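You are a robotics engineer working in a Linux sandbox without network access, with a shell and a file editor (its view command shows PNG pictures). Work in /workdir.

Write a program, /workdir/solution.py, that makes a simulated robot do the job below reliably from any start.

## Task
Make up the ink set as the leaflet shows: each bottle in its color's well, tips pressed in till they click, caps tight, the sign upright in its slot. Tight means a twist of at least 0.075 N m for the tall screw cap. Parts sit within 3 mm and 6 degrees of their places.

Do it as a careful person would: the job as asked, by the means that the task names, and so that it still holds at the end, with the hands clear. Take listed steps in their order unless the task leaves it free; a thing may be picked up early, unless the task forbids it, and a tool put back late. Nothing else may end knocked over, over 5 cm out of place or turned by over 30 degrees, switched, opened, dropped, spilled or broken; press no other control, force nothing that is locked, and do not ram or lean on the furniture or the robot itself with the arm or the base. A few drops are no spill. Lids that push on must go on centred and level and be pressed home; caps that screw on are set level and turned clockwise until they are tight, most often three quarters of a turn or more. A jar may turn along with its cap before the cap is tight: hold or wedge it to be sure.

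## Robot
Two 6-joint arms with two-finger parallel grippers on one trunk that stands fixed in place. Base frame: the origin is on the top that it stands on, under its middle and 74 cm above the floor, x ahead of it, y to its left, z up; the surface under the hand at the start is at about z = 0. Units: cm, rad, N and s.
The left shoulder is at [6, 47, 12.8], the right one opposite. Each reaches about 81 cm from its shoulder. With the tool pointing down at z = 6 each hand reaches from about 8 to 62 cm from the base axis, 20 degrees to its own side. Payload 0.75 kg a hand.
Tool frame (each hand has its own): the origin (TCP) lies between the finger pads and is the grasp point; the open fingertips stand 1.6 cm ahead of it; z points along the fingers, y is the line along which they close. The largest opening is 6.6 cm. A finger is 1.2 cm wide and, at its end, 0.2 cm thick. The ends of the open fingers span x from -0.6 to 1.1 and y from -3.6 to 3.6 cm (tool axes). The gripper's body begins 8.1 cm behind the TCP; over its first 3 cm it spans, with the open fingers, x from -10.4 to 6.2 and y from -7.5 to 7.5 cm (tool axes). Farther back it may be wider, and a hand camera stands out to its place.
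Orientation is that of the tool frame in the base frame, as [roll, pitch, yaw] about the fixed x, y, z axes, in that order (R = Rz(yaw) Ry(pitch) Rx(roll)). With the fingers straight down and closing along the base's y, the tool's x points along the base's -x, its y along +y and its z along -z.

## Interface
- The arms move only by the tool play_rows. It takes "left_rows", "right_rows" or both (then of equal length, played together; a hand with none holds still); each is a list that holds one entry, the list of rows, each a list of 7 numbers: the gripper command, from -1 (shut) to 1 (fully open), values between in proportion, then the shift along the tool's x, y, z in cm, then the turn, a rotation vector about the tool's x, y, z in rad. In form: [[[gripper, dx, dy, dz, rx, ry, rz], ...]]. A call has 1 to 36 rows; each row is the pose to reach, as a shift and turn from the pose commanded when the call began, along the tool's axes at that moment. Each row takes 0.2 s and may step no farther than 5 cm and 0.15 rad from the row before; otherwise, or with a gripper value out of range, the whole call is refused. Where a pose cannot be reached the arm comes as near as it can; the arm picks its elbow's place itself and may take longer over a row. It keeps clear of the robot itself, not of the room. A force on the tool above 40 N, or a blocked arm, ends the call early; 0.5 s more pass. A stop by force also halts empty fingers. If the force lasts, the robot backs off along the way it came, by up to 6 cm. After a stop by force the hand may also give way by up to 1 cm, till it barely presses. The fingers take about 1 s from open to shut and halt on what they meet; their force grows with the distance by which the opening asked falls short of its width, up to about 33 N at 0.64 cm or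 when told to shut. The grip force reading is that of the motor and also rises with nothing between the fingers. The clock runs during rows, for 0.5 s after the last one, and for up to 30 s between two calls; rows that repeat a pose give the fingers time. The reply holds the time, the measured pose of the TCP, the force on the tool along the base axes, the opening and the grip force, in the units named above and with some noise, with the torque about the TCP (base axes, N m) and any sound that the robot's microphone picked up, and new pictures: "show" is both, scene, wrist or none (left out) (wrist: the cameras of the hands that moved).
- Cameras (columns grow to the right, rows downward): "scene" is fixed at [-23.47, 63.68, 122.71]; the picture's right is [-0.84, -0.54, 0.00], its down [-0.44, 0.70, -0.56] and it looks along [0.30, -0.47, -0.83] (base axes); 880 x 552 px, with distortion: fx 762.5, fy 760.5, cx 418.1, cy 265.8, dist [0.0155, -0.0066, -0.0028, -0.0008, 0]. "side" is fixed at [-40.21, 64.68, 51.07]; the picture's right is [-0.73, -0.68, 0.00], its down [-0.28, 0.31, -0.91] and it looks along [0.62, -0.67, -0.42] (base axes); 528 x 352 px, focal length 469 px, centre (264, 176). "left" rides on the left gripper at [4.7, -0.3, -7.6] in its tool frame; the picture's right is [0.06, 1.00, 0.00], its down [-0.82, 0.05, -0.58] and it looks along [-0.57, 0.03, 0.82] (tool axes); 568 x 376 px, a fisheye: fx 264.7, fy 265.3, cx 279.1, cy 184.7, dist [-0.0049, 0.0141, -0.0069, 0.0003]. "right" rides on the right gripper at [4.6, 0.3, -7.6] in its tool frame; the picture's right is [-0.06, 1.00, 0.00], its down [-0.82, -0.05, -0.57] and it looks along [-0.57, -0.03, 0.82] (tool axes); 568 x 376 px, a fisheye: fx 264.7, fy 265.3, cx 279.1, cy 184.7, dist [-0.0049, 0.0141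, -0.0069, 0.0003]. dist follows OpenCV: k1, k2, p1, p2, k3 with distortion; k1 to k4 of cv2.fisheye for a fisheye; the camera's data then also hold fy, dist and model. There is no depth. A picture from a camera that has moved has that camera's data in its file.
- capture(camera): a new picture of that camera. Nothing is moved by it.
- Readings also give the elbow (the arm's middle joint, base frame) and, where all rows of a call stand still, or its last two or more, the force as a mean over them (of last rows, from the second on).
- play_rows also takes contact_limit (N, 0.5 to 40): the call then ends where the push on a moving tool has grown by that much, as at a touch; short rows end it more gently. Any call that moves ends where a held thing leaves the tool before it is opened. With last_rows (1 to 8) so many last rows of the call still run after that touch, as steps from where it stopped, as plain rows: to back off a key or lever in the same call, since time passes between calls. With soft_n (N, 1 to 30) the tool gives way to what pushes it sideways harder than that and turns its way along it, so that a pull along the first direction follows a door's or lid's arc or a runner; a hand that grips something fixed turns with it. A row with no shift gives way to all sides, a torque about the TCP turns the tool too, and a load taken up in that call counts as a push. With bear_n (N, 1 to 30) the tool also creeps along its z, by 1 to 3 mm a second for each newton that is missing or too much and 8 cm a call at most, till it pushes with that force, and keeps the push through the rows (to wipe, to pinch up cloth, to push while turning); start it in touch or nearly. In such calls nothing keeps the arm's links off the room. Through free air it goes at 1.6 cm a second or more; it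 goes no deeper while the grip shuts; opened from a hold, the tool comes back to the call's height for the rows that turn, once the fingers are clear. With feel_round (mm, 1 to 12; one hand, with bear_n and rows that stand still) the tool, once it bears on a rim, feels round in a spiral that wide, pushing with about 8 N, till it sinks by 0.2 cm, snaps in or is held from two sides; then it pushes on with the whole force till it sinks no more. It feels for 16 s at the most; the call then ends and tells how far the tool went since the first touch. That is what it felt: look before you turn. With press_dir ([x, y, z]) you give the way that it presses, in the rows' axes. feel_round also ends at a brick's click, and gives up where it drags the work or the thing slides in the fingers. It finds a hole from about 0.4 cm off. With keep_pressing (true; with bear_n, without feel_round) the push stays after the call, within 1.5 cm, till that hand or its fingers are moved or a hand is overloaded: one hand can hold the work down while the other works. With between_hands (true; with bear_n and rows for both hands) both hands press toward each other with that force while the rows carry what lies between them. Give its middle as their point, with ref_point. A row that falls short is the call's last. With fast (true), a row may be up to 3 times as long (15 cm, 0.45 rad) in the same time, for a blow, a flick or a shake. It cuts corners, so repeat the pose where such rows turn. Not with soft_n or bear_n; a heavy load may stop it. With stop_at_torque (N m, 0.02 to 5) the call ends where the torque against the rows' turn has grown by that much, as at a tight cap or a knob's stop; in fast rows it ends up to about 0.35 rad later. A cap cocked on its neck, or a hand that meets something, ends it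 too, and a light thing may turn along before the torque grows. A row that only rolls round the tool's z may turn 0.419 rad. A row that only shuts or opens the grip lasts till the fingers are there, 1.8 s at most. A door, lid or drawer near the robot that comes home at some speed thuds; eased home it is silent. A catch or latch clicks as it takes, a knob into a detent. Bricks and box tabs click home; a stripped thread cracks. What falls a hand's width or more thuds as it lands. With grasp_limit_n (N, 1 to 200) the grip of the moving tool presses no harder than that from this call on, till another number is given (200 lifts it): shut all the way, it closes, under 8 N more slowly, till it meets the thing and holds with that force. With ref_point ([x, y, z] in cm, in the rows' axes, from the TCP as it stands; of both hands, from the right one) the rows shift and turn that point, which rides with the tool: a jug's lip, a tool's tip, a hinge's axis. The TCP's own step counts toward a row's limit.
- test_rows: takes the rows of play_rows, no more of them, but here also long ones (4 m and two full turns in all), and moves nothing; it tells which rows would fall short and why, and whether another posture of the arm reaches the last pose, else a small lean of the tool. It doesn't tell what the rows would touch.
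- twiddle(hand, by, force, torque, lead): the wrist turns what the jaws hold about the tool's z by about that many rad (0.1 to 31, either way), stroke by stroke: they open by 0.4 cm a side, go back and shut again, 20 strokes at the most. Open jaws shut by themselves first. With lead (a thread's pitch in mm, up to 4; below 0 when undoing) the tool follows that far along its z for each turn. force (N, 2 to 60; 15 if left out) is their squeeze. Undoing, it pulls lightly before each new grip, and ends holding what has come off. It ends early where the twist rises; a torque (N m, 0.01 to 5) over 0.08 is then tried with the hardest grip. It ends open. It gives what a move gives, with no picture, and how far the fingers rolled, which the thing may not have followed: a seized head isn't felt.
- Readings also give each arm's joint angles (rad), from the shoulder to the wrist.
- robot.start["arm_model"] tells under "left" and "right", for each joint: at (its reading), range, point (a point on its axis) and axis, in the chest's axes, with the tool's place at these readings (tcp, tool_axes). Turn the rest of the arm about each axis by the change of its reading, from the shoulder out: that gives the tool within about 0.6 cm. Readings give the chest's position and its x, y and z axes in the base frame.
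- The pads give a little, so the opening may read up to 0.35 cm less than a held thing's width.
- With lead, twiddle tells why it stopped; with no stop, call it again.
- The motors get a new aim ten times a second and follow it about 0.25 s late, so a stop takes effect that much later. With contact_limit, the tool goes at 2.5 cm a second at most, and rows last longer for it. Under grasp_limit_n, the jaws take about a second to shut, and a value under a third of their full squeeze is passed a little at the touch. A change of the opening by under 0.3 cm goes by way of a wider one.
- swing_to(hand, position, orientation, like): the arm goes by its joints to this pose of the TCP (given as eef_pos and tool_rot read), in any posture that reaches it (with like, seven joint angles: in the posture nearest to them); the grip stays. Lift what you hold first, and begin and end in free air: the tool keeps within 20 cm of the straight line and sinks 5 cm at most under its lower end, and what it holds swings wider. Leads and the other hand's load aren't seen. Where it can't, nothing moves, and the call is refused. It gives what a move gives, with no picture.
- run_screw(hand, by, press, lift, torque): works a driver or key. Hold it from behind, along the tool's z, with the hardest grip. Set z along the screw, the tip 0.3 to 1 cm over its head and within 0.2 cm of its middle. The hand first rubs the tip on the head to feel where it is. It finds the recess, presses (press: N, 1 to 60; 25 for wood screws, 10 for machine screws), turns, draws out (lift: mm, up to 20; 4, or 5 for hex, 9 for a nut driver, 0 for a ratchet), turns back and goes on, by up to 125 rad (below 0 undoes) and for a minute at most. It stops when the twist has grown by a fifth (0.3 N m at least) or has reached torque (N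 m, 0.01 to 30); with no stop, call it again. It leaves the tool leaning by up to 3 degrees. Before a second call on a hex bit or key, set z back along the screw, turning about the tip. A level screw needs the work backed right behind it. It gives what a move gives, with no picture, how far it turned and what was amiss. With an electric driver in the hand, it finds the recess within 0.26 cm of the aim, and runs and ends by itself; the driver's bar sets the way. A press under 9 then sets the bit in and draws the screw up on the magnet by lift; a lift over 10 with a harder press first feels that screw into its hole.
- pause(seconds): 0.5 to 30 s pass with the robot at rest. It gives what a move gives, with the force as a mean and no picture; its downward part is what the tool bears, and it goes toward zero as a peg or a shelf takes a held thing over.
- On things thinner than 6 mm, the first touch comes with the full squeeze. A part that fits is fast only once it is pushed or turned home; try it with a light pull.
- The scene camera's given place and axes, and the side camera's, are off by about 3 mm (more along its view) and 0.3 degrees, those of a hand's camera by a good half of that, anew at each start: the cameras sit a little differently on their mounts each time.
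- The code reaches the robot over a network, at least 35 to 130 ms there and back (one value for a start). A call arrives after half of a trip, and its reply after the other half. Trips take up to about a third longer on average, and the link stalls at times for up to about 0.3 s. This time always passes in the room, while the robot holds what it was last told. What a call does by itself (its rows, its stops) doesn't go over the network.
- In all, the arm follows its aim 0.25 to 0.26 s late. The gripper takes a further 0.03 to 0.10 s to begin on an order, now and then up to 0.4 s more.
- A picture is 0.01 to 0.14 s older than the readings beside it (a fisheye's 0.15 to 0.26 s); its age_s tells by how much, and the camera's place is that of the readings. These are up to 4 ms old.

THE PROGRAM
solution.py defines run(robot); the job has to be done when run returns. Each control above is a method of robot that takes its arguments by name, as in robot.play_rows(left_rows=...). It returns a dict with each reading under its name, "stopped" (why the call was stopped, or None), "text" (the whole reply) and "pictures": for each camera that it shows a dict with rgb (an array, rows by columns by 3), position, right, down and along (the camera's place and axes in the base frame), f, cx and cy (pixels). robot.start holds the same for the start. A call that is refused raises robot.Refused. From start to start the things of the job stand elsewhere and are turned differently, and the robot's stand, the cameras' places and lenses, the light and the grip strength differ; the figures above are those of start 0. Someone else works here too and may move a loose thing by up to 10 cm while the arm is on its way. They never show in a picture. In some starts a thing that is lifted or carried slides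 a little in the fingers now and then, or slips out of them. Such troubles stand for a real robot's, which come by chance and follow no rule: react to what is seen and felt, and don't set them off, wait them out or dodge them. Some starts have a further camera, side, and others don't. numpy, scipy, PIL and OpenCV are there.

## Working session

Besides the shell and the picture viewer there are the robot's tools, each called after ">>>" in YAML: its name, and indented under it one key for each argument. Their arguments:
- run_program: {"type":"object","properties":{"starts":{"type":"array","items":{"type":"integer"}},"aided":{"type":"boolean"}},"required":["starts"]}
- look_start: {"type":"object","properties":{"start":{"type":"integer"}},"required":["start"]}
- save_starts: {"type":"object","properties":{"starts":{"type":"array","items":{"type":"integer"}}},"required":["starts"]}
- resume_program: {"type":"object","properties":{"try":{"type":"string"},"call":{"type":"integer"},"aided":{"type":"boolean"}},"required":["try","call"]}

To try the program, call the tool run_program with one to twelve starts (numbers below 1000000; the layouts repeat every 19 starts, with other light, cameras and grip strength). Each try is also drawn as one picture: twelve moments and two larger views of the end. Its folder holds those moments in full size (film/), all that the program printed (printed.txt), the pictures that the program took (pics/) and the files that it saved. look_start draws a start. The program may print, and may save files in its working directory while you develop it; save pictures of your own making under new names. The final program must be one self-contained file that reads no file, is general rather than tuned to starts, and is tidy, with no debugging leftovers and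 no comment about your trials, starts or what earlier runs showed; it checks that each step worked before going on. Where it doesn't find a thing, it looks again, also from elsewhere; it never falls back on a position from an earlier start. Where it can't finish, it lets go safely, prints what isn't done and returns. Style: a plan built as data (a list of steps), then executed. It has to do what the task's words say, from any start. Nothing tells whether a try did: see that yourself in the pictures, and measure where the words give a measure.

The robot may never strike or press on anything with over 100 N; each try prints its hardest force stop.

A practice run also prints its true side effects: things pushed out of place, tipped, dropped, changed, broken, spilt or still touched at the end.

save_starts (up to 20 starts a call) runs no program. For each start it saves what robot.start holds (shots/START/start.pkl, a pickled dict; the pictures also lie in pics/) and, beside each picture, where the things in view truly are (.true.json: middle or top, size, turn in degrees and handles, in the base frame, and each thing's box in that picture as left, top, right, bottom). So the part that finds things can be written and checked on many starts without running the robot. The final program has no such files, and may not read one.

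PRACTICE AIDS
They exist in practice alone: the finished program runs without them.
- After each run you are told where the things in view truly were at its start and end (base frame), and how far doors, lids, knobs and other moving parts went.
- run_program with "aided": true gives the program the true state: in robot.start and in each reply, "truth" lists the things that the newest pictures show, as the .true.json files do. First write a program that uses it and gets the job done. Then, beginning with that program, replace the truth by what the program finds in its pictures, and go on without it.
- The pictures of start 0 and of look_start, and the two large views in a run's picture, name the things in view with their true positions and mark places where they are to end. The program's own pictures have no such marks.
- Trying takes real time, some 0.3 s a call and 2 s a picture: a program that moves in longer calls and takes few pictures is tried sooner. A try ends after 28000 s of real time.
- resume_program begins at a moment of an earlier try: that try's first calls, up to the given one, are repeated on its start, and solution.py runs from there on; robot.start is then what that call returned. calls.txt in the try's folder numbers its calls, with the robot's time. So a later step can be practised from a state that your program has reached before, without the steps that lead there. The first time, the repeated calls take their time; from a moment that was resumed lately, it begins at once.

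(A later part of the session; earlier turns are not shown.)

```bash
cd /workdir/dev; cat src/p3_vision.py src/p4_finding.py
```

```text
# ---------------------------------------------------------------------------------------------
# Pictures: cameras, colours, and fitting a model's edges to them
# ---------------------------------------------------------------------------------------------

class View:
    """One picture with the pose of its camera."""

    def __init__(self, picture, pose, balance, solids=()):
        self.pose, self.solids = pose, list(solids)
        self.focal = np.array([picture["f"], picture.get("fy", picture["f"])], float)
        self.centre = np.array([picture["cx"], picture["cy"]], float)
        self.fisheye = picture.get("model") == "fisheye"
        self.dist = np.array(picture.get("dist", np.zeros(5)), float)
        self.image = cv2.GaussianBlur((picture["rgb"] * balance).astype(np.float32), (0, 0), 0.8)
        self.free = np.ones(self.image.shape[:2], np.float32)
        if self.fisheye:
            rows, columns = np.indices(self.free.shape)
            self.free[np.hypot(columns - self.centre[0], rows - self.centre[1]) > 1.06 * self.focal[0]] = 0

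    @property
    def eye(self):
        return self.pose[:3, 3]

    def grain(self):
        """Direction of the edge at each pixel as a doubled angle, with a length that fades for faint edges."""
        dx, dy = (cv2.Sobel(self.image, -1, *order, scale=1 / 8) for order in ((1, 0), (0, 1)))
        xx, yy, xy = (dx * dx).sum(-1), (dy * dy).sum(-1), (dx * dy).sum(-1)
        noise = 4 + 6 * np.percentile((xx + yy)[self.free > 0], 30)
        return np.dstack([xx - yy, 2 * xy]) / (xx + yy + np.float32(noise))[..., None]

    def project(self, points):
        x, y, z = np.moveaxis((np.asarray(points, float) - self.eye) @ self.pose[:3, :3], -1, 0)
        k = self.dist
        if self.fisheye:
            radius = np.hypot(x, y) + 1e-9
            angle = np.arctan2(radius, z)
            gain = angle * np.polyval([*k[3::-1], 1], angle ** 2) / radius
            flat = x * gain, y * gain
        else:
            x, y = np.clip([x / np.maximum(z, 1), y / np.maximum(z, 1)], -1.5, 1.5)
            r2 = x * x + y * y
            gain = np.polyval([k[4], k[1], k[0], 1], r2)
            flat = (x * gain + 2 * k[2] * x * y + k[3] * (r2 + 2 * x * x),
                    y * gain + 2 * k[3] * x * y + k[2] * (r2 + 2 * y * y))
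        return np.stack(flat, -1) * self.focal + self.centre

    def scale(self, points):
        """Pixels per cm at these points."""
        return self.focal[0] / np.linalg.norm(points - self.eye, axis=-1)

    def blockers(self, others):
        solids = self.solids + list(others)
        return Obstacles(solids) if solids else None

    def sees(self, points, blockers):
        seen = sample(self.free, self.project(points)) > 0.9
        if blockers:
            seen[seen] = ~blockers.hide(self.eye, points[seen])
        return seen

    def whiten(self):
        """Take out the camera's colour cast by the white of the tray.  Gives the gains used."""
        lanes = [(x, y) for x in (-6.3, 0) for y in np.arange(-10, 10.1, 0.5)]
        lanes += [(x, y) for y in (-9.8, -3.5, 3.5, 9.8) for x in np.arange(-6.5, 6.1, 0.5)]
        colours = sample(self.image, self.project(np.c_[lanes, np.full(len(lanes), TRAY_Z)]))
        colours = colours[is_pale(colours) & (colours.min(1) > 70) & (colours.max(1) < 245)]
        white = np.median(colours, axis=0) if len(colours) > 15 else np.ones(3)
        self.image *= white.mean() / white
        return white.mean() / white

    def cover(self, outline):
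        """Rule out the part of the picture within a closed line of points."""
        dense = np.vstack([np.linspace(a, b, 12) for a, b in zip(outline, np.roll(outline, -1, 0))])
        polygon = [np.round(self.project(dense)).astype(np.int32)]
        cv2.fillPoly(self.free, polygon, 0)
        cv2.polylines(self.free, polygon, True, 0, 3)


def camera_pose(picture):
    u, _, v = np.linalg.svd(np.array([picture["right"], picture["down"], picture["along"]], float).T)
    pose = shift(*picture["position"])
    pose[:3, :3] = u @ v
    return pose


def sample(image, pixels):
    """Values of an image at fractional pixels of any array shape; zero outside it."""
    count, width = pixels.size // 2, 512
    grid = np.zeros((count // width + 1, width, 2), np.float32)
    grid.reshape(-1, 2)[:count] = pixels.reshape(-1, 2)
    values = cv2.remap(image, grid, None, cv2.INTER_LINEAR)
    return values.reshape((-1,) + image.shape[2:])[:count].reshape(pixels.shape[:-1] + image.shape[2:])


def to_hsv(rgb):
    row = np.ascontiguousarray(rgb, np.float32).reshape(1, -1, 3)
    hsv = cv2.cvtColor(row, cv2.COLOR_RGB2HSV) if row.size else row
    return np.moveaxis(hsv.reshape(rgb.shape), -1, 0)


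def has_hue(rgb, hue, width, saturation):
    h, s, v = to_hsv(rgb)
    return (np.abs(wrapped(h - hue, 360)) < width) & (s > saturation) & (v > 20)


def hue_direction(hue):
    rgb = cv2.cvtColor(np.float32([[[hue, 1, 1]]]), cv2.COLOR_HSV2RGB).ravel()
    return unit(rgb - rgb.mean())


def is_pale(rgb):
    return (rgb.min(-1) > 0.68 * rgb.max(-1)) & (rgb.max(-1) > 50)


def is_grey(rgb):
    return rgb.min(-1) > 0.66 * rgb.max(-1)


def is_wood(rgb):
    return has_hue(rgb, 35, 13, 0.22) & (rgb[..., 0] > 50)


def is_table(rgb):
    return (rgb[..., 2] > np.maximum(0.88 * rgb[..., 0], 50)) & (rgb[..., 2] < 1.6 * rgb[..., 0])


def is_dark(rgb):
    return rgb.max(-1) < 100


def is_anything(rgb):
    return rgb.max(-1) > 0


# Points on a model's edges with their outward directions, the colour direction in which the inside
# exceeds the outside, and tests for the colours on the two sides.
Edges = namedtuple("Edges", "points normals contrast inside outside")
Fit = namedtuple("Fit", "pose covariance found share")
LIGHTER, BLUER = unit([1, 1, 1]), unit([-0.8, 0, 1])
ANY_CHANGE = unit([v for v in itertools.product((-1, 0, 1), repeat=3) if any(v)])


def edge_normals(points, along, outward, eye):
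    normals = unit(np.cross(along, points - eye))
    return normals * np.sign((normals * outward).sum(-1))[:, None]


def find_edges(view, edges, pixels, directions, reach):
    """For each point, whether a fitting edge lies within reach pixels of it, and how far out."""
    span = np.ceil(reach.max()) + 3
    steps = np.arange(-span, span + 0.1, 0.5)
    line = pixels[:, None] + directions[:, None] * steps[:, None]
    colours, free = sample(view.image, line), sample(view.free, line) > 0.9
    drop = ((colours[:, :-2] - colours[:, 2:]) @ np.atleast_2d(edges.contrast).T).max(-1)
    before, peak, after = drop[:, 4:-6], drop[:, 5:-5], drop[:, 6:-4]
    offsets = steps[6:-6]
    good = (peak > 2.5) & (peak >= before) & (peak >= after) & (np.abs(offsets) <= reach[:, None])
    good &= edges.inside(colours[:, 2:-10]) & edges.outside(colours[:, 12:]) & free[:, 4:-8] & free[:, 10:-2]
    best = np.arange(len(pixels)), (good * peak * np.exp(-(offsets / reach[:, None]) ** 2)).argmax(1)
    bend = before[best] - 2 * peak[best] + after[best]
    return good[best], offsets[best[1]] + 0.25 * (before[best] - after[best]) / np.minimum(bend, -1e-6)


def fit_pose(views, model, pose, pivot, spread, others=(), narrowing=(1, 0.6, 0.35, 0.15, 0.05)):
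    """Move a pose until the model's edges lie on those of the pictures.

    model(eye) gives the edges seen from a point, both in the model's frame.  The columns of spread
    are the independent twists about the pivot by which the pose is likely to be off.
    """
    anchor = shift(*pivot)
    carried = inverse(anchor) @ pose
    amounts = np.zeros(spread.shape[1])
    information = prior = np.eye(len(amounts))
    found = visible = 0
    sights = [(view, view.blockers(others)) for view in views]
    for share in narrowing:
        rows, offsets, reaches, visible = [np.zeros((0, len(amounts)))], [[]], [[]], 0
        middle = pivot + spread[:3] @ amounts
        for view, blockers in sights:
            for edges in model(apply(inverse(pose), view.eye)):
                points, normals = apply(pose, edges.points), edges.normals @ pose[:3, :3].T
                pixels = view.project(points)
                seen = view.sees(points, blockers)
                if not seen.any():
                    continue
                points, normals, pixels = points[seen], normals[seen], pixels[seen]
                slope = (view.project(points + 0.01 * normals) - pixels) / 0.01
                row = np.c_[normals, np.cross(points - middle, normals)] @ spread
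                row *= np.linalg.norm(slope, axis=1)[:, None]
                reach = 1.8 + share * np.minimum(2.5 * np.linalg.norm(row, axis=1), 14)
                good, offset = find_edges(view, edges, pixels, unit(slope), reach)
                rows.append(row[good])
                offsets.append(offset[good])
                reaches.append(reach[good])
                visible += len(points)
        rows, reaches = np.vstack(rows), np.concatenate(reaches)
        goals = np.concatenate(offsets) + rows @ amounts
        for softness in (0.6, 0.4, 0.3, 0.3, 0.3):
            weighted = rows.T / (1 + ((goals - rows @ amounts) / (softness * reaches)) ** 2) ** 2
            information = prior + weighted @ rows
            amounts = np.linalg.solve(information, weighted @ goals)
        found = int((np.abs(goals - rows @ amounts) < 1.2).sum())
        pose = nudged(anchor, spread @ amounts) @ carried
    return Fit(pose, spread @ np.linalg.solve(information, spread.T), found, found / max(visible, 1))


def rectangle_edges(eye, corners, bottom, top, step, facing=1):
    """Outline of an upright block, or with facing = -1 of an upright shaft, as points and normals."""
    points, normals = [], []
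    for axis, end in itertools.product((0, 1), (0, 1)):
        low, high = corners[:, 1 - axis]
        along, outward = np.eye(3)[1 - axis], np.eye(3)[axis] * (2 * end - 1) * facing
        ahead = (eye[axis] - corners[end, axis]) * outward[axis]
        line = np.outer(np.linspace(low + 0.35, high - 0.35, int((high - low) / step)), along)
        line[:, axis], line[:, 2] = corners[end, axis], bottom if ahead > 0 else top
        wall = ahead * (top - bottom) / ((line - eye) ** 2).sum(1)
        line = line[(wall < 0.002) | (wall > 0.018)]  # a sliver of wall blurs its two edges into one
        points.append(line)
        normals.append(edge_normals(line, along, outward, eye))
    return np.vstack(points), np.vstack(normals)


def station_edges(eye):
    edges = [Edges(*rectangle_edges(eye, TRAY, BOARD_Z, TRAY_Z, 0.7), BLUER, is_pale, is_wood),
             Edges(*rectangle_edges(eye, BOARD, 0, BOARD_Z, 1.0), unit([1, 0, -1]), is_wood, is_table)]
    for colour in COLOURS.values():
        def painted(rgb, colour=colour):
            return has_hue(rgb, colour.hue, colour.width, 0.4)
        outlines = [rectangle_edges(eye, np.add(colour.well, [[-half], [half]]), TRAY_Z, WELL_Z, 0.45, facing)
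                    for half, facing in ((WELL_OUTSIDE, 1), (WELL_INSIDE, -1))]
        edges.append(Edges(*map(np.vstack, zip(*outlines)), hue_direction(colour.hue), painted, is_pale))
    return edges


def best_well_match(view, poses):
    """Of many guesses at the tray's pose, the one that puts the rims on their colours, and how well."""
    rim = np.array([(x, y, 0) for x, y in itertools.product((-1.7, 0, 1.7), repeat=2) if x or y])
    scores = np.zeros(len(poses))
    for colour in COLOURS.values():
        paint = has_hue(view.image, colour.hue, colour.width, 0.58 if colour.hue < 60 else 0.42)
        paint = cv2.GaussianBlur(paint.astype(np.float32), (0, 0), 2.5)
        points = np.einsum("nij,pj->npi", poses[:, :3, :3], rim + (*colour.well, WELL_Z)) + poses[:, None, :3, 3]
        scores += np.sqrt(sample(paint, view.project(points)).mean(1)) / len(COLOURS)
    return poses[scores.argmax()], scores.max()


# The outline of a finger as the hand's camera sees it, y counted from the finger's pad.
FINGER_OUTLINE = np.array([[1.92, 2.86, -4.0], [0.9, 0, 1.63], [-0.137, 0, 1.638], [-2.478, 0.592, -5.5]])
FINGER_ROOT = np.array([[-3.2, 0.3, -5.6], [-4, 0.3, -7.5], [-4, 9, -9.5], [2.7, 9, -8.5], [2.75, 7, -4.2], [2.75, 3.1, -4.6]])


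def finger_edges(opening):
    def model(eye):
        points, normals = [], []
        for side in (-1, 1):
            corners = (FINGER_OUTLINE + Y * opening / 2) * (1, side, 1)
            spans = np.linspace(0.35, 0.95, 12), np.linspace(0.25, 0.75, 6), np.linspace(0.05, 0.85, 14)
            for start, end, span in zip(corners, corners[1:], spans):
                line = start + np.outer(span, end - start)
                points.append(line)
                normals.append(edge_normals(line, end - start, line - corners.mean(0), eye))
        return [Edges(np.vstack(points), np.vstack(normals), -LIGHTER, is_dark, is_anything)]
    return model


def ring_edges(eye, radius, z, facing=1):
    points = circle(radius, z, int(10 + 22 * radius))
    outward = unit(points * (1, 1, 0)) * facing
    return points, edge_normals(points, np.cross(Z, outward), outward, eye)


def meets_profile(profile, eye, points):
    """Whether the lines of sight through these points meet a round body."""
    rays = points[:, None] + unit(points - eye)[:, None] * np.arange(-4, 4, 0.15)[:, None]
    radii, heights = np.transpose(profile)
    return (np.hypot(rays[..., 0], rays[..., 1]) < np.interp(rays[..., 2], heights, radii, 0, 0)).any(1)


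def profile_edges(profile, eye):
    """Outline of a round body as points and normals."""
    corners = np.array(profile, float)
    faces = unit(np.diff(corners, axis=0)[:, ::-1] * (1, -1))
    points, normals = [], []
    for start, end, (out, up), before in zip(corners[1:], corners[2:], faces[1:], faces):
        if before[0] * up - before[1] * out > 0:
            ring = circle(*start, int(10 + 22 * start[0]))
            radial = unit(ring * (1, 1, 0))
            below, above = radial * before[0] + Z * before[1], radial * out + Z * up
            rim = ((eye - ring) * below).sum(1) * ((eye - ring) * above).sum(1) < 0
            points.append(ring[rim])
            normals.append(edge_normals(ring, np.cross(Z, radial), below + above, eye)[rim])
        cosine = (start[0] - up * (eye[2] - start[1]) / (out + 1e-9)) / (np.hypot(*eye[:2]) + 1e-9)
        for angle in heading(eye) + np.arccos(cosine) * np.array([-1, 1]) if abs(cosine) < 1 else ():
            axes = np.array([[np.cos(angle), np.sin(angle), 0], Z])
            count = round(np.linalg.norm(np.cross((end - start) @ axes, unit(eye))) / 0.22)
            points.append((start + np.outer((np.arange(count) + 0.5) / max(count, 1), end - start)) @ axes)
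            normals.append(np.tile((out, up) @ axes, (count, 1)))
    points, normals = np.vstack(points), np.vstack(normals)
    clear = ~meets_profile(profile, eye, points + 0.08 * normals)
    return points[clear], normals[clear]


def box_edges(low, high, eye, step=0.25):
    """Outline of a block as points and normals."""
    bounds = np.array([low, high], float)
    front = np.array([eye < bounds[0], eye > bounds[1]])
    points, normals = [], []
    for axis, first, second in itertools.product(range(3), (0, 1), (0, 1)):
        a, b = (axis + 1) % 3, (axis + 2) % 3
        if front[first, a] != front[second, b]:
            along = np.eye(3)[axis]
            count = int(np.linalg.norm(np.cross(along, unit(eye - bounds.mean(0)))) * (high[axis] - low[axis]) / step)
            line = np.outer(np.linspace(low[axis], high[axis], count + 2)[1:-1], along)
            line[:, a], line[:, b] = bounds[first, a], bounds[second, b]
            points.append(line)
            normals.append(edge_normals(line, along, line - bounds.mean(0), eye))
    return np.vstack(points), np.vstack(normals)


def tip_edges(eye):
    return [Edges(*profile_edges(TIP.profile, eye), ANY_CHANGE, is_grey, is_anything)]


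def cap_edges(eye):
    return [Edges(*profile_edges(CAP.profile, eye), -LIGHTER, is_dark, is_anything)]


def bottle_edges(colour):
    def inked(rgb):
        return has_hue(rgb, colour.hue, colour.width + 4, 0.3)

    def model(eye):
        tint = hue_direction(colour.hue)
        points, normals = box_edges((-1.27, -1.27, 0.15), (1.27, 1.27, 3.9), eye)
        clear = ~meets_profile([(1.2, 4.4), (0.9, 4.9), (0.9, 6.2)], eye, points + 0.1 * normals)
        edges = [Edges(points[clear], normals[clear], [tint, unit(tint - LIGHTER)], inked, is_anything),
                 Edges(*profile_edges(BOTTLE.profile, eye), ANY_CHANGE, is_grey, is_anything)]
        if unit(eye - Z * BOTTLE.height)[2] > 0.4:
            edges.append(Edges(*ring_edges(eye, 0.57, BOTTLE.height, -1), LIGHTER, is_grey, is_anything))
        return edges
    return model


def sign_edges(eye):
    points, normals = box_edges((-4, -0.15, 0), (4, 0.15, SIGN.height), eye)
    return [Edges(points, normals, -LIGHTER, is_dark, is_anything)]


# ---------------------------------------------------------------------------------------------
# Finding parts
# ---------------------------------------------------------------------------------------------

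def relative_change(inside, outside):
    return (inside - outside) / (np.maximum(inside, outside).mean(-1, keepdims=True) + 25)


def cap_contrast(inside, outside):
    return np.clip(-relative_change(inside, outside).mean(-1) / 0.45, 0, 1) * is_dark(inside) * is_plain(inside)


def tip_contrast(inside, outside):
    change = relative_change(inside, outside)
    return np.clip(np.maximum(change.mean(-1) / 0.15, (change[..., 2] - change[..., 0]) / 0.2), 0, 1) * is_white(inside)


def bottle_contrast(colour):
    def contrast(inside, outside):
        hue, saturation, _ = to_hsv(inside)
        inked = (np.abs(wrapped(hue - colour.hue, 360)) < colour.width) * np.clip(saturation / 0.2 - 1.2, 0, 1)
        return np.clip(np.linalg.norm(relative_change(inside, outside), axis=-1) / 0.3, 0, 1) * inked
    return contrast


def is_white(rgb):
    return is_pale(rgb) & (rgb[..., 2] > 0.82 * rgb[..., 0])


def is_plain(rgb):
    return np.ptp(rgb, axis=-1) < 12 + 0.3 * rgb.max(-1)


class Part:
    """One thing of the set: how it looks, and where it is while that is known."""

    def __init__(self, name, kind, edges, contrast, sure):
        self.name, self.kind, self.edges, self.contrast, self.sure = name, kind, edges, contrast, sure
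        self.pose = self.lost_at = None
        self.fitted = False

    @property
    def middle(self):
        return middle_of(self.kind, self.pose)


def blob_scores(views, part, cells, others):
    """For each spot, how well something of the part's size and colour stands out there in all views."""
    points = np.c_[cells, floor_height(cells) + part.kind.radius + 0.3]
    total, weights = np.zeros(len(cells)), np.full(len(cells), 4.0)
    for view in views:
        seen = np.flatnonzero(view.scale(points) > 4)
        seen = seen[view.sees(points[seen], view.blockers(others))]
        pixels, scale = view.project(points[seen]), view.scale(points[seen])
        spokes = part.kind.radius * scale[:, None, None] * circle(1, 0, 12)[:, :2]
        inside = sample(view.image, pixels[:, None] + 0.4 * spokes[:, ::2]).mean(1, keepdims=True)
        contrast = part.contrast(inside, sample(view.image, pixels[:, None] + 1.8 * spokes))
        total[seen] += scale * np.sort(np.minimum(contrast[:, :6], contrast[:, 6:]))[:, 1:4].mean(1)
        weights[seen] += scale
    return total / weights


def outline_scores(views, model, pose, offsets, others):
    """How well a model's outline shows with the pose shifted by each offset, and how much of it is in sight."""
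    total, weight = np.zeros(len(offsets)), 0.0
    for view in views:
        outlines, blockers = model(apply(inverse(pose), view.eye)), view.blockers(others)
        worth = min(view.scale(pose[:3, 3]), 20) / sum(len(edges.points) for edges in outlines)
        for edges in outlines:
            points, normals = apply(pose, edges.points), edges.normals @ pose[:3, :3].T
            seen = view.sees(points, blockers)
            points, normals = points[seen], normals[seen]
            outward = unit(view.project(points + 0.01 * normals) - view.project(points))
            doubled = np.c_[outward[:, 0] ** 2 - outward[:, 1] ** 2, 2 * outward.prod(1)]
            pixels = view.project(points + offsets[:, None])
            match = (sample(view.grain, pixels) * doubled).sum(-1)
            total += worth * np.where(edges.inside(sample(view.image, pixels - 2 * outward)), match, 0).sum(1)
            weight += worth * len(points)
    return total / (weight + 2), weight


def square_grid(reach, step):
    line = np.arange(-reach, reach + step / 2, step)
    return np.array(list(itertools.product(line, line, [0.0])))


Sighting = namedtuple("Sighting", "pose score weight")


def middle_of(kind, pose):
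    return apply(pose, Z * kind.height / 2)


def best_of(views, part, poses, offsets, others):
    best = Sighting(poses[0], -1, 0)
    for pose in poses:
        scores, weight = outline_scores(views, part.edges, pose, offsets, others)
        if scores.max() > best.score:
            best = Sighting(shift(*offsets[scores.argmax()]) @ pose, scores.max(), weight)
    return best


def refined(views, part, pose, others, doubt=0.2):
    """Fit a part that rests about at this pose."""
    if part.kind is SIGN:
        pivot, spread = pose[:3, 3], [0.08, 0.15, 0.03, 0.003, 0.05, 0.012]
    else:
        pivot, spread = middle_of(part.kind, pose), [doubt, doubt, 0.04, 0, 0, 0.6 * doubt]
    fit = fit_pose(views, part.edges, pose, pivot, np.diag(spread), others)
    return best_of(views, part, [fit.pose], np.zeros((1, 3)), others)


def examine(views, part, spot, others):
    """The resting pose near a spot in which the part fits the pictures best."""
    point = np.array([[*spot, floor_height(spot) + part.kind.radius]])
    views = [view for view in views if view.sees(point, view.blockers(others))[0]]
    views = sorted(views, key=lambda view: -view.scale(point[0]))[:5]
    upright = [standing(*spot, yaw) for yaw in np.arange(0, 1.5, np.pi / 8 if part.kind is BOTTLE else 2)]
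    fallen = [lying(part.kind, *spot, yaw) for yaw in np.arange(0, 3 if part.kind is CAP else 6, np.pi / 8)]
    offsets = square_grid(part.kind.height / 3.2, 0.25)
    guesses = [best_of(views[:3], part, poses, offsets, others).pose for poses in (upright, fallen)]
    return max((refined(views, part, pose, others) for pose in guesses), key=lambda sighting: sighting.score)


def peaks(scores, cells, apart, least):
    scores = scores.copy()
    while scores.max(initial=0) > least:
        best = cells[scores.argmax()]
        yield best, scores.max()
        scores[np.linalg.norm(cells - best, axis=1) < apart] = 0


def clear_of(solids, cells, margin):
    points = np.c_[cells, floor_height(cells) + 0.4]
    return cells[np.all([Obstacles([solid]).distances(points)[0] > margin for solid in solids], axis=0)]


def detect(views, parts, cells, others):
    """Give poses to as many of these like parts as the views show surely.  Lists the spots left in doubt."""
    missing, doubts, part = list(parts), [], parts[0]
    cells = clear_of(others, cells, 0.35)
    spots = itertools.islice(peaks(blob_scores(views, part, cells, others), cells, 2.5, 0.08), 2 * len(parts) + 2)
    sightings = [(examine(views, part, spot, others), blob) for spot, blob in spots]
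    for (pose, score, weight), blob in sorted(sightings, key=lambda pair: -pair[0].score):
        middle = middle_of(part.kind, pose)
        if Obstacles(others).clearance(middle[None]) < 0.6 * part.kind.radius:
            continue
        TRACE("sighting", part.name, middle, "UL"[lean(pose) > 1], round(blob, 2), round(score, 2), round(weight), ERROR(part, pose))
        if missing and score > part.sure and weight > 16:
            missing.pop().pose = pose
            others = others + moved(pose, part.kind.solids)
        elif score / part.sure + blob > 0.9:
            doubts.append((score / part.sure + blob, middle))
    return doubts if missing else []
```

```bash
cd /workdir/dev; cat src/p5_arm.py src/p6_planning.py
```

```text
# ---------------------------------------------------------------------------------------------
# An arm: kinematics, self-calibration, and moves that allow for the joints' friction
# ---------------------------------------------------------------------------------------------

WAIST, SHOULDER, ELBOW, FOREARM, WRIST, ROLL = range(6)
UPPER_ARM, FOREARM_LENGTH, HAND_LENGTH = (5.955, 0, 30.0), 30.0, 19.97
JOINT_LOW = np.array([-1.2, -1.3, 0.31, -2.0, 0.25, -2.9])
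JOINT_HIGH = np.array([2.4, 1.25, 2.9, 2.0, 2.18, 2.9])
STIFFNESS = np.array([43, 265, 227, 10.4, 37, 10.4])  # N m per rad
HOME = np.array([0.1, -0.45, 1.9, 0, 1.6, 0])
JOINT = np.eye(6)
WIDEST = 6.6

# How far the true arm is likely to differ from its readings: the six joints' zeros, the place of its
# foot, the place and turn of its tool, and the sag of shoulder and elbow.
ERROR_SPREAD = np.r_[[0.02, 0.012, 0.012, 0.05, 0.05, 0.04], [0.8, 0.8, 0.4], [0.12] * 3, [0.003] * 3, [0.012] * 2]
POSE_NOISE = np.r_[[0.04] * 3, [0.002] * 3]

# The hand in the tool frame.  A finger is given by cuts across it: z, x from and to, and y from and to,
# counted from its pad.  Behind the fingers come the rail, the two cameras and the body.
FINGER = np.array([[1.63, -0.2, 0.92, 0, 0.25], [0.9, -0.45, 1.1, 0.03, 0.5], [0, -0.75, 1.35, 0.12, 0.95],
                   [-1, -1.1, 1.6, 0.2, 1.45], [-2, -1.45, 1.9, 0.3, 1.9], [-3, -1.8, 2.2, 0.3, 2.4],
                   [-4, -2.15, 2.5, 0.3, 2.9], [-5, -2.5, 2.8, 0.3, 3.6], [-6.2, -2.6, 2.8, 0.3, 3.6]])
HAND_BLOCKS = [((-2, -7.5, -10), (2.6, 7.5, -7)), ((3.5, -1.4, -9.5), (6.2, 1.4, -7)),
               ((-11.3, -2.5, -13), (-4, 2.5, -8.1)), ((-4, -2.8, -22), (2.2, 2.8, -10))]


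def skin(low, high, step=1.4):
    grid = np.array(list(itertools.product(*(np.linspace(a, b, int((b - a) / step) + 2) for a, b in zip(low, high)))))
    return grid[((grid == low) | (grid == high)).any(1)]


HAND_POINTS = np.vstack([skin(*corners) for corners in HAND_BLOCKS])
FINGER_POINTS = np.unique(np.vstack([skin((x0, y0, z), (x1, y1, z), 1.0) for z, x0, x1, y0, y1 in FINGER]), axis=0)


def both_fingers(points, opening):
    return [(points + Y * opening / 2) * (1, side, 1) for side in (-1, 1)]


class Trouble(Exception):
    """A step has not worked out."""


class Arm:
    def __init__(self, robot, side):
        self.robot, self.side, self.base = robot, side, np.eye(4)
        self.part = self.held = None  # what the fingers hold, and its pose in the tool frame
        self.sign = 1 if side == "right" else -1
        self.shoulder = np.add(robot.start["arm_model"][side]["point"][1], robot.start["chest position"])
        self.errors, self.covariance = np.zeros(len(ERROR_SPREAD)), np.diag(ERROR_SPREAD ** 2)
        self.balance = np.ones(3)
        self.asked_opening, self.clicks = WIDEST, 0
        self.note(robot.start)
        self.aim = self.easy_aim()
        self.mount = inverse(self.nominal(self.q)) @ camera_pose(robot.start["pictures"][side])

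    # Kinematics

    def links(self, q):
        """Frames of the elbow, the wrist and the tool in the robot's base frame."""
        elbow = shift(*self.shoulder) @ turn(Z * self.sign * q[WAIST]) @ turn(Y * q[SHOULDER]) @ shift(*UPPER_ARM)
        wrist = elbow @ turn(Y * q[ELBOW]) @ shift(z=FOREARM_LENGTH)
        tool = wrist @ turn(Z * self.sign * q[FOREARM]) @ turn(Y * q[WRIST]) @ turn(Z * self.sign * q[ROLL])
        return elbow, wrist, tool @ shift(z=HAND_LENGTH)

    def nominal(self, q):
        return self.links(q)[2]

    def tool_at(self, q, errors=None):
        """Where the tool truly is in the world at these joint readings."""
        e = self.errors if errors is None else errors
        angles = q + e[:6]
        forearm = np.sin(q[SHOULDER] + q[ELBOW])
        angles[SHOULDER] += e[15] * (np.sin(q[SHOULDER] + 0.2) + 0.6 * forearm - 1)
        angles[ELBOW] += e[16] * (forearm - 1)
        return self.base @ shift(*e[6:9]) @ self.nominal(angles) @ shift(*e[9:12]) @ turn(e[12:15])

    @property
    def tool(self):
        return self.tool_at(self.q)

    def foot(self):
        place = self.base @ shift(*self.shoulder[:2]) @ shift(*self.errors[6:8])
        return [post(10.5, 0, 1.5, place), post(7.5, 0, 8, place), post(5, 0, 15, place)]

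    def limbs(self):
        elbow, wrist, _ = (apply(self.base, frame[:3, 3]) for frame in self.links(self.q))
        return [rod(apply(self.base, self.shoulder), elbow, 6), rod(elbow, wrist, 5)]

    def hand(self):
        return [block((-11.5, -7.5, -14), (6.5, 7.5, -6), self.tool), block((-4, -6, -23), (3, 6, 2), self.tool)]

    def nominal_joints(self, pose):
        x, y, z = pose[:3, 3] - HAND_LENGTH * pose[:3, 2] - self.shoulder
        upper, crook = np.linalg.norm(UPPER_ARM), np.arctan2(UPPER_ARM[0], UPPER_ARM[2])
        cosine = (x * x + y * y + z * z - upper ** 2 - FOREARM_LENGTH ** 2) / (2 * upper * FOREARM_LENGTH)
        bend, bearing = np.arccos(np.clip(cosine, -1, 1)), np.arctan2(y, x)
        slope = np.arctan2(np.hypot(x, y), z)
        slope -= np.arctan2(FOREARM_LENGTH * np.sin(bend), upper + FOREARM_LENGTH * np.cos(bend))
        m = (turn(Z * bearing) @ turn(Y * (slope + bend))).T @ pose
        return np.array([self.sign * bearing, slope - crook, bend + crook, self.sign * np.arctan2(m[1, 2], m[0, 2]),
                         np.arccos(np.clip(m[2, 2], -1, 1)), self.sign * np.arctan2(m[2, 1], -m[2, 0])])

    def joints_for(self, tool, margin=0.0):
        """The joint readings that truly bring the tool to this pose, or None if it is out of reach."""
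        q = self.nominal_joints(inverse(self.base @ shift(*self.errors[6:9])) @ tool
                                @ inverse(shift(*self.errors[9:12]) @ turn(self.errors[12:15]))) - self.errors[:6]
        forearm = np.sin(q[SHOULDER] + q[ELBOW])
        q[ELBOW] -= self.errors[16] * (forearm - 1)
        q[SHOULDER] -= self.errors[15] * (np.sin(q[SHOULDER] + 0.2) + 0.6 * forearm - 1)
        inside = (q > JOINT_LOW + margin).all() and (q < JOINT_HIGH - margin).all()
        return q if inside else None

    def reach(self, tool):
        q = self.joints_for(tool)
        if q is None:
            raise Trouble(f"the {self.side} hand does not reach there")
        return q

    def lifted(self, q, height):
        """Joint readings with the tool that much higher: straight up or, at full stretch, by the shoulder alone."""
        straight = self.joints_for(raised(self.tool_at(q), height))
        if straight is not None and min(straight[ELBOW], q[ELBOW]) > 0.5:
            return straight
        return q - JOINT[SHOULDER] * height / np.linalg.norm(self.nominal(q)[:2, 3] - self.shoulder[:2])

    # Moves

    @staticmethod
    def slack(q):
        """By how much each joint rests beyond its aim after it has moved up, and down, in angle."""
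        stretch = np.sin(q[SHOULDER] + 0.2) + np.sin(q[SHOULDER] + q[ELBOW])
        return np.array([[-2.3, 8 * stretch - 10, 1, -3, -3, -3], [2.3, 22 * stretch + 7, 10, 3, 3, 3]]) / 1000

    def note(self, reply):
        """Take in a reply.  The tool's pose is read more finely than the joints, so it refines them."""
        self.reply = reply
        self.clicks += "snap" in str(reply.get("heard"))
        self.opening = reply[f"{self.side}_opening"]
        coarse = np.delete(reply[f"{self.side}_joint angles"], 2)
        pose = shift(*reply[f"{self.side}_eef_pos"])
        pose[:3, :3] = Rotation.from_euler("xyz", reply[f"{self.side}_tool_rot"]).as_matrix()
        weights = np.repeat([1 / 0.008, 1 / 0.0004], 3)
        rows = pose_jacobian(self.nominal, coarse) * weights[:, None]
        miss = twist_between(self.nominal(coarse), pose) * weights
        self.q = coarse + np.linalg.solve(rows.T @ rows + np.eye(6) / 0.001 ** 2, rows.T @ miss)

    def play(self, aims, rest=0, show=None, **options):
        """Send the motors through these aims.  Tells whether the robot went all the way."""
        steps, last = [], self.aim
        for aim in aims:
            twist = twist_between(self.nominal(last), self.nominal(aim))
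            most = 0.142 if np.any((aim - last)[:ROLL]) else 0.4
            count = int(max(np.linalg.norm(twist[:3]) / 4.6, np.linalg.norm(twist[3:]) / most)) + 1
            steps += list(np.linspace(last, aim, count + 1)[1:])
            last = aim
        steps += [last] * rest
        while steps:
            batch, steps = steps[:36], steps[36:]
            origin = inverse(self.nominal(self.aim))
            moves = [origin @ self.nominal(aim) for aim in batch]
            rows = [np.r_[2 * self.asked_opening / WIDEST - 1, move[:3, 3], rotvec(move)].tolist() for move in moves]
            if show and not steps:
                options["show"] = show
            reply = self.robot.play_rows(**{f"{self.side}_rows": [rows]}, **options)
            self.aim = batch[-1]
            self.note(reply)
            if reply["stopped"] or any("out of reach" in key for key in reply):
                self.aim = self.easy_aim()
                return False
        return True

    def easy_aim(self):
        """The aim at which the joints stay where they are and push on nothing."""
        return self.q - self.slack(self.q).mean(0)

    def relax(self):
        self.play([self.easy_aim()])

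    def aims_for(self, path):
        aims, last, aim = [], self.q, self.aim
        for q in path:
            rising, falling = self.slack(q)
            aim = np.where(q > last + 1e-6, q - rising, np.where(q < last - 1e-6, q - falling, aim))
            aims.append(aim)
            last = q
        return aims

    def follow(self, path, rest=1):
        """Move through these joint readings in free air, and learn from where the joints come to rest."""
        aims = self.aims_for(path)
        driven = aims[-1] != self.aim
        if not self.play(aims, rest):
            raise Trouble(f"the {self.side} arm was stopped on its way")
        miss = self.q - path[-1]
        TRACE("  follow", self.side, len(path), miss * 1000, twist_between(self.tool_at(path[-1]), self.tool)[:3] * 10)
        self.aim = self.aim + driven * (miss - 0.6 * np.clip(miss, -0.006, 0.006))

    def rise(self, height):
        self.follow(self.line_to(self.lifted(self.q, height), step=1.5))

    def settle(self, goal, sideways=0.05, upright=0.12):
        """Bring the tool to a pose nearby.  The last of the way falls to the joints that move most finely."""
        for _ in range(6):
            miss = twist_between(self.tool, goal)
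            TRACE("  settle", miss * np.repeat([10, 57], 3))
            level = abs(miss[2]) < upright
            if np.hypot(*miss[:2]) > 0.3 or np.linalg.norm(miss[3:]) > 0.03:
                self.follow(self.line_to(self.reach(goal), step=0.7))
            elif np.hypot(*miss[:2]) > sideways or not level:
                joints = JOINT[[FOREARM, WRIST] if level else [FOREARM, WRIST, SHOULDER]]
                slopes = pose_jacobian(self.tool_at, self.q)[:len(joints)] @ joints.T
                change = np.linalg.solve(slopes.T @ slopes + 9 * np.eye(len(joints)), slopes.T @ miss[:len(joints)])
                self.follow([self.q + (change * (np.abs(change) > 0.0008)) @ joints])
            else:
                break

    def sink(self, depth, step=0.35, lag=0.45):
        """Lower the tool until something bears it, by that depth and the lag at most."""
        start, depths = self.tool[2, 3], np.arange(step, depth + lag + step, step)
        for asked, aim in zip(depths, self.aims_for([self.lifted(self.q, -down) for down in depths])):
            went = self.play([aim])
            TRACE("  sink", round(asked, 2), round(start - self.tool[2, 3], 2), self.tool[:2, 3], self.reply[self.side + "_wrist_force"], self.opening)
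            if not went or asked - (start - self.tool[2, 3]) > lag:
                break

    def press(self, force):
        """Push down by that many newtons more."""
        levers = pose_jacobian(self.tool_at, self.q)[2] / 100
        return self.play([self.aim - force * levers / STIFFNESS], 1)

    def line_to(self, goal, start=None, step=3.0):
        """Joint readings along the joints' straight way to a goal."""
        start = self.q if start is None else start
        poses = [self.nominal(q) for q in np.linspace(start, goal, 5)]
        twists = np.array([twist_between(*pair) for pair in zip(poses, poses[1:])])
        length = max(np.linalg.norm(twists[:, :3], axis=1).max() / step, np.linalg.norm(twists[:, 3:], axis=1).max() / 0.135)
        return list(np.linspace(start, goal, int(4 * length) + 2)[1:])

    def set_jaws(self, opening, **options):
        self.asked_opening = float(np.clip(opening, 0, WIDEST))
        return self.play([self.aim], **options)

    # The hand's camera

    def calibrate_mount(self, picture):
        """Find how the camera sits on its mount from where the empty fingers show."""
        view = View(picture, self.mount, self.balance)
        fit = fit_pose([view], finger_edges(self.opening), np.eye(4), np.zeros(3), np.eye(6)[:, :3] * 0.17)
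        if fit.share > 0.5:
            self.mount = inverse(fit.pose) @ self.mount
        return fit.share > 0.5

    def view(self, picture, solids, others):
        """Place a picture by the station's edges in it, which also refines the arm's calibration."""
        slopes = pose_jacobian(lambda errors: self.tool_at(self.q, errors) @ self.mount, self.errors)
        doubt = slopes @ self.covariance @ slopes.T + np.diag(POSE_NOISE ** 2)
        expected = self.tool @ self.mount
        view = View(picture, expected, self.balance, solids)
        for outline in both_fingers(np.vstack([FINGER_OUTLINE, FINGER_ROOT]), self.opening):
            view.cover(apply(self.tool, outline))
        if np.trace(doubt[3:, 3:]) > 0.03 ** 2:
            angles = np.radians(np.arange(-9, 9.1, 1.0))
            guesses = np.array([nudged(self.tool, np.r_[0, 0, 0, spin]) @ inverse(self.tool)
                                for spin in itertools.product(angles, angles, angles[::2])])
            view.pose = inverse(best_well_match(view, guesses)[0]) @ expected
            self.balance = self.balance * view.whiten()
        fit = fit_pose([view], station_edges, np.eye(4), view.eye, np.linalg.cholesky(doubt), others)
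        view.pose = inverse(fit.pose) @ view.pose
        gain = self.covariance @ slopes.T @ np.linalg.inv(doubt)
        self.errors = self.errors + gain @ twist_between(expected, view.pose)
        self.covariance = self.covariance - gain @ (doubt - fit.covariance) @ gain.T
        TRACE("  view", self.side, fit.found, round(fit.share, 2), twist_between(self.tool, view.pose @ inverse(self.mount)) * np.repeat([1, 57], 3), twist_between(expected, view.pose) * np.repeat([1, 57], 3))
        return view


# ---------------------------------------------------------------------------------------------
# Choosing grips
# ---------------------------------------------------------------------------------------------

TILT_STEP = np.radians(7.5)
TILTS = [TILT_STEP * count for count in sorted(range(-19, 20), key=abs)]

# A hold is a part's pose, spun so that the grip applies to it.  A move takes a part from one hold to another.
Hold = namedtuple("Hold", "cost pose")
Move = namedtuple("Move", "cost arm grip source target")


def grip_pose(kind, tilt):
    """The tool in a part's frame, with the fingers at this angle to its axis."""
    return shift(z=kind.grip) @ pointing_down(0, tilt) @ inverse(shift(*kind.pad))


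def jaws_for(kind):
    return 2 * kind.radius + 1.5


def bracket_room(arm, q):
    """How far the bracket on the hand stays from the axis of the arm's own forearm."""
    elbow, wrist, tool = arm.links(q)
    return Obstacles([rod(elbow[:3, 3], wrist[:3, 3], 0)]).clearance(apply(tool, box_corners(*HAND_BLOCKS[2])), 9)


class NoGrip(Trouble):
    """A part cannot be gripped where it is."""


class GripPlanner:
    def __init__(self, arms, kind, solids):
        self.arms, self.kind = arms, kind
        self.things, self.floors = Obstacles(solids), Obstacles(FLOORS)
        self.known = {}

    def strain(self, arm, tool):
        """How awkward this pose of the open hand is; infinite if it is out of reach or has no room."""
        q = arm.joints_for(tool, 0.06) if tool[2, 2] < -0.45 else None
        if q is None or q[ELBOW] < 0.45:
            return np.inf
        body = apply(tool, HAND_POINTS)
        fingers = apply(tool, np.vstack(both_fingers(FINGER_POINTS, jaws_for(self.kind))))
        if self.floors.clearance(fingers) < 0.03 or self.floors.clearance(body) < 0.5 or bracket_room(arm, q) < 5:
            return np.inf
        room = min(self.things.clearance(fingers, 1.5), self.things.clearance(body, 2.0) - 0.5)
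        if room < 0.2:
            return np.inf
        return (0.4 / room + 2 * max(0, 0.9 - q[ELBOW]) + 2 * max(0, 0.7 - q[WRIST]) + max(0, q[ELBOW] - 2.4)
                + 0.1 * abs(q[FOREARM]) + 0.02 * q[ROLL] ** 2)

    def hold(self, arm, pose, tilt):
        key = arm.side, pose.tobytes(), tilt
            spun = [pose @ turn(Z * spin) for spin in self.kind.spins]
            self.known[key] = cheapest(Hold(self.strain(arm, one @ grip_pose(self.kind, tilt)), one)
                                       for one in spun if abs(one[2, 1]) < 0.25)

    def move(self, source, target, steepest):
        best = None
        for tilt, arm in itertools.product(TILTS, self.arms):
            cost = 1.2 * abs(tilt) + tilt ** 2 if target[2, 2] > 0.9 else 0.1 * abs(np.cos(tilt))
            if abs(tilt) <= steepest and not (best and best.cost < cost + 0.5):
                first = self.hold(arm, source, tilt)
                second = first and self.hold(arm, target, tilt)
                if second:
                    cost += first.cost + second.cost
                    best = cheapest([best, Move(cost, arm, grip_pose(self.kind, tilt), first.pose, second.pose)])
        return best

    def first_move(self, source, goal, spots):
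        """The first move on the shortest way to a goal, which may set the part down on free spots meanwhile."""
        upright = [standing(*spot) for spot in spots]
        fallen = [lying(self.kind, *spot, yaw) for spot in spots for yaw in ANY_TURN[::2]]
        for stops in itertools.chain([()], zip(upright + fallen), itertools.product(fallen, upright)):
            moves = []
            for start, end in zip((source, *stops), (*stops, goal)):
                moves.append(all(moves) and self.move(start, end, 0.7 if end is goal else np.pi))
            if all(moves):
                return moves[0], not stops
        raise NoGrip(f"there is no room to grip the {self.kind.name}")


def cheapest(choices):
    return min((choice for choice in choices if choice and choice.cost < np.inf), key=lambda choice: choice.cost, default=None)
```

```bash
cd /workdir/dev; cat src/p7_bench.py
```

```text
# ---------------------------------------------------------------------------------------------
# The bench: what stands where, getting about, looking and searching
# ---------------------------------------------------------------------------------------------

# Poses (place, facing, tilt) of the right hand, mirrored for the left: over the tray for calibrating,
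# and in the robot's base frame for a first survey of the table.
CALIBRATION_POSES = [((-5, -8, 19), 1.0, 0), ((-5, -3, 17), -0.2, 0.1), ((-2, -10, 18), 2.2, 0.35)]
SURVEY_POSES = [((22, -28, 19), 2.9, 0), ((13, -27, 19), -0.2, 0), ((33, -30, 19), -0.1, 0), ((44, -38, 19), 1.4, 0)]


class Bench:
    def __init__(self, robot):
        self.robot = robot
        self.arms = [Arm(robot, "left"), Arm(robot, "right")]
        self.base, self.fixed, self.views = np.eye(4), [], []
        self.bottles = {name: Part(f"{name} bottle", BOTTLE, bottle_edges(colour), bottle_contrast(colour), 0.3)
                        for name, colour in COLOURS.items()}
        self.tips = [Part("tip", TIP, tip_edges, tip_contrast, 0.35) for _ in COLOURS]
        self.caps = [Part("cap", CAP, cap_edges, cap_contrast, 0.6) for _ in COLOURS]
        self.sign = Part("sign", SIGN, sign_edges, cap_contrast, 0.4)
        self.parts = [*self.bottles.values(), *self.caps, *self.tips, self.sign]

    def solids(self, *left_out):
        parts = [part for part in self.parts if part.pose is not None and part not in left_out]
        return self.fixed + [solid for part in parts for solid in moved(part.pose, part.kind.solids)]

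    def other(self, arm):
        return self.arms[arm is self.arms[0]]

    def table_cells(self, step):
        """Spots on the table that a hand can reach."""
        cells = square_grid(70, step)
        own = apply(inverse(self.base), cells)
        reach = np.min([np.linalg.norm(own[:, :2] - arm.shoulder[:2], axis=1) for arm in self.arms], axis=0)
        return clear_of(self.fixed, cells[(own[:, 0] > -4) & (np.abs(own[:, 1]) < 56) & (reach < 66), :2], 0.35)

    def free_spots(self, part):
        """Level spots with room around them, on which a part can be set down."""
        cells = clear_of(self.solids(part), self.table_cells(2), 4.5)
        around = floor_height(cells[:, None] + circle(4.5, 0, 8)[:, :2])
        cells = cells[(np.ptp(around, axis=1) == 0) & (apply(inverse(self.base), np.c_[cells, around[:, 0]])[:, 0] > 12)]
        points = np.c_[cells, floor_height(cells) + 1]
        room = Obstacles(self.solids(part)).distances(points).min(0)
        reach = np.array([np.linalg.norm(points - apply(self.base, arm.shoulder), axis=1) for arm in self.arms])
        scores = np.minimum(room, 8) - 0.1 * np.linalg.norm(points - part.middle, axis=1) + 2 * (reach.max(0) < 56)
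        scores -= 0.3 * np.maximum(np.abs(reach.min(0) - 40) - 8, 0)
        return [spot for spot, _ in itertools.islice(peaks(scores + 100, cells, 9, 0), 10)]

    # Getting about

    def travel(self, arm, goal):
        """Take a hand to these joint readings by the lowest way that is clear of everything."""
        other = self.other(arm)
        obstacles = Obstacles(FLOORS + self.solids(arm.part) + other.limbs() + other.hand())
        clouds = [HAND_POINTS, np.vstack([points for opening in (arm.opening, max(arm.asked_opening, arm.opening * bool(arm.part)))
                                          for points in both_fingers(FINGER_POINTS, opening)])]
        if arm.part:
            clouds += [apply(arm.held @ solid.pose, skin(-solid.half, solid.half)) for solid in arm.part.kind.solids]

        def room(q):
            tool = arm.tool_at(q)
            return min(bracket_room(arm, q) - 3, *(obstacles.clearance(apply(tool, cloud)) for cloud in clouds))

        needed = min(room(arm.q), room(goal), 2.2) - 0.3
        for up, down in sorted(itertools.product((0, 3, 6, 10, 15), repeat=2), key=sum):
            corners = [arm.q] + [arm.lifted(q, height) for q, height in ((arm.q, up), (goal, down)) if height] + [goal]
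            path = [q for start, end in zip(corners, corners[1:]) for q in arm.line_to(end, start)]
            if all(room(q) > needed for q in path):
                TRACE("travel", arm.side, up, down, round(needed, 1), goal)
                return arm.follow(path)
        raise Trouble(f"the {arm.side} hand has no clear way")

    def go_home(self, arm):
        if np.abs(arm.q - HOME).max() > 0.1:
            self.travel(arm, HOME)

    def visit(self, arm, goal):
        self.go_home(self.other(arm))
        self.travel(arm, goal)

    # Looking

    def look(self, arm):
        arm.play([arm.aim], show="wrist")
        if arm.side not in arm.reply["pictures"]:
            raise Trouble(f"the {arm.side} camera gave no picture")
        if arm.part:
            arm.part.pose = arm.tool @ arm.held
        other = self.other(arm)
        return arm.view(arm.reply["pictures"][arm.side], arm.limbs() + other.limbs() + other.hand(), self.solids()[len(STATION):])

    def look_at(self, point, earlier, arms=None, distances=(10, 14, 18)):
        """Take a close picture of a point from a side that the earlier views have not shown."""
        sights = [unit(view.eye - point) for view in earlier if view.scale(point) > 11 and view.sees(point[None], None)[0]]
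        solids = self.solids()
        blockers = Obstacles([solid for solid in solids if Obstacles([solid]).clearance(point[None]) > 0.2])
        for distance in distances:
            choices = []
            for arm in arms or self.arms:
                other = self.other(arm)
                obstacles = Obstacles(FLOORS + solids + (other.limbs() + other.hand() if arms else []))
                hand = np.vstack([HAND_POINTS, *both_fingers(FINGER_POINTS, WIDEST)])
                for facing, tilt in itertools.product(ANY_TURN[::2], (0, 0.25, 0.5)):
                    tool = shift(*point) @ pointing_down(facing, tilt) @ shift(z=-distance - 2 * tilt)
                    q, eye = arm.joints_for(tool, 0.1), apply(tool, arm.mount[:3, 3])
                    if (q is not None and bracket_room(arm, q) > 5 and not blockers.hide(eye, point[None])[0]
                            and obstacles.clearance(apply(tool, hand)) > 2.2):
                        novelty = min([np.linalg.norm(unit(eye - point) - sight) for sight in sights] + [0.6])
                        choices.append((novelty + 0.2 * tilt - 0.04 * np.abs(q - arm.q).sum(), arm, q))
            if choices:
                _, arm, q = max(choices, key=lambda choice: choice[0])
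                arm.asked_opening = WIDEST
                (self.travel if arms else self.visit)(arm, q)
                return [self.look(arm)]
        return []

    def fixed_views(self):
        """Pictures of the room's cameras, with the arms out of the way."""
        for arm in self.arms:
            self.go_home(arm)
        robot = [solid for arm in self.arms for solid in arm.limbs() + arm.hand()]
        views = []
        for name in {"scene", "side"} & set(self.robot.start["pictures"]):
            picture = self.robot.capture(camera=name)["pictures"][name]
            view = View(picture, self.base @ camera_pose(picture), np.ones(3), robot)
            view.whiten()
            spread = np.diag([0.8, 0.8, 0.5, 0.006, 0.006, 0.01])
            fit = fit_pose([view], station_edges, np.eye(4), np.zeros(3), spread, self.solids()[len(STATION):])
            view.pose = inverse(fit.pose) @ view.pose
            views.append(view)
        return views

    def find_station(self):
        for arm in self.arms:
            arm.follow(arm.line_to(HOME))
        guesses = np.array([shift(32 + x, y) @ turn(Z * yaw) for x, y, _ in square_grid(16, 0.8)
                            for yaw in np.linspace(-0.3, 0.3, 7)])
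        for name in sorted({"scene", "side"} & set(self.robot.start["pictures"])):
            picture = self.robot.capture(camera=name)["pictures"][name]
            view = View(picture, camera_pose(picture), np.ones(3))
            guess = best_well_match(view, guesses)[0]
            fit = fit_pose([view], station_edges, guess, guess[:3, 3], np.diag([0.8, 0.8, 0.3, 0.005, 0.005, 0.05]))
            TRACE("station", fit.pose[:3, 3], heading(fit.pose[:, 0]), fit.share)
            if fit.share > 0.3:
                break
        else:
            raise Trouble("the tray is not to be seen")
        self.base = inverse(shift(*fit.pose[:2, 3]) @ turn(Z * heading(fit.pose[:, 0])))
        for arm in self.arms:
            arm.base = self.base
        self.fixed = STATION + FIXTURES + moved(self.base, MAST) + [solid for arm in self.arms for solid in arm.foot()]
        self.sign.pose = SIGN_IN_HOLDER

    def survey(self):
        """Calibrate both arms on the tray, and look the table over."""
        self.views = []
        for arm in self.arms:
            arm.calibrate_mount(self.robot.start["pictures"][arm.side])
            for frame, poses in ((np.eye(4), CALIBRATION_POSES), (self.base, SURVEY_POSES)):
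                for (x, y, z), facing, tilt in poses:
                    q = arm.joints_for(frame @ shift(x, y * arm.sign, z) @ pointing_down(facing * arm.sign, tilt))
                    if q is not None:
                        self.visit(arm, q)
                        self.views.append(self.look(arm))
        self.views += self.fixed_views()
        self.search([part for part in self.parts if part.pose is None], self.views)

    def search(self, parts, views, near=None):
        """Find these parts in the views, taking more until they show: at doubtful spots, then where little was seen."""
        cells, rough, visited = self.table_cells(0.4), self.table_cells(2), []
        for attempt in range(24):
            if near is not None:
                radius = 13 if attempt < 6 else 25 if attempt < 12 else 200
                cells, rough = (grid[np.linalg.norm(grid - near[:2], axis=1) < radius]
                                for grid in (self.table_cells(0.4), self.table_cells(2)))
            doubts = []
            for _, alike in itertools.groupby([part for part in parts if part.pose is None], lambda part: part.name):
                doubts += detect(views, list(alike), cells, self.solids())
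            if all(part.pose is not None for part in parts):
                return
            doubts = [(worth, spot) for worth, spot in doubts if sum(np.linalg.norm(spot - old) < 3 for old in visited) < 2]
            if doubts:
                point = max(doubts, key=lambda doubt: doubt[0])[1]
            else:
                point = self.least_seen(clear_of(self.solids(), rough, 0.35), views, visited)
            TRACE("search", [part.name for part in parts if part.pose is None], point, len(doubts))
            visited.append(point)
            views += self.look_at(point, views)

    def least_seen(self, cells, views, visited):
        points = np.c_[cells, floor_height(cells) + 1]
        cover = sum(view.sees(points, view.blockers(self.solids())) * (view.scale(points) / 12) ** 2 for view in views)
        cover = cover + sum(np.linalg.norm(points - old, axis=1) < 6 for old in visited)
        near = np.linalg.norm(cells[:, None] - cells, axis=-1) < 6
        return points[(near @ (np.exp(-cover) * np.ones(len(cells)))).argmax()]
```

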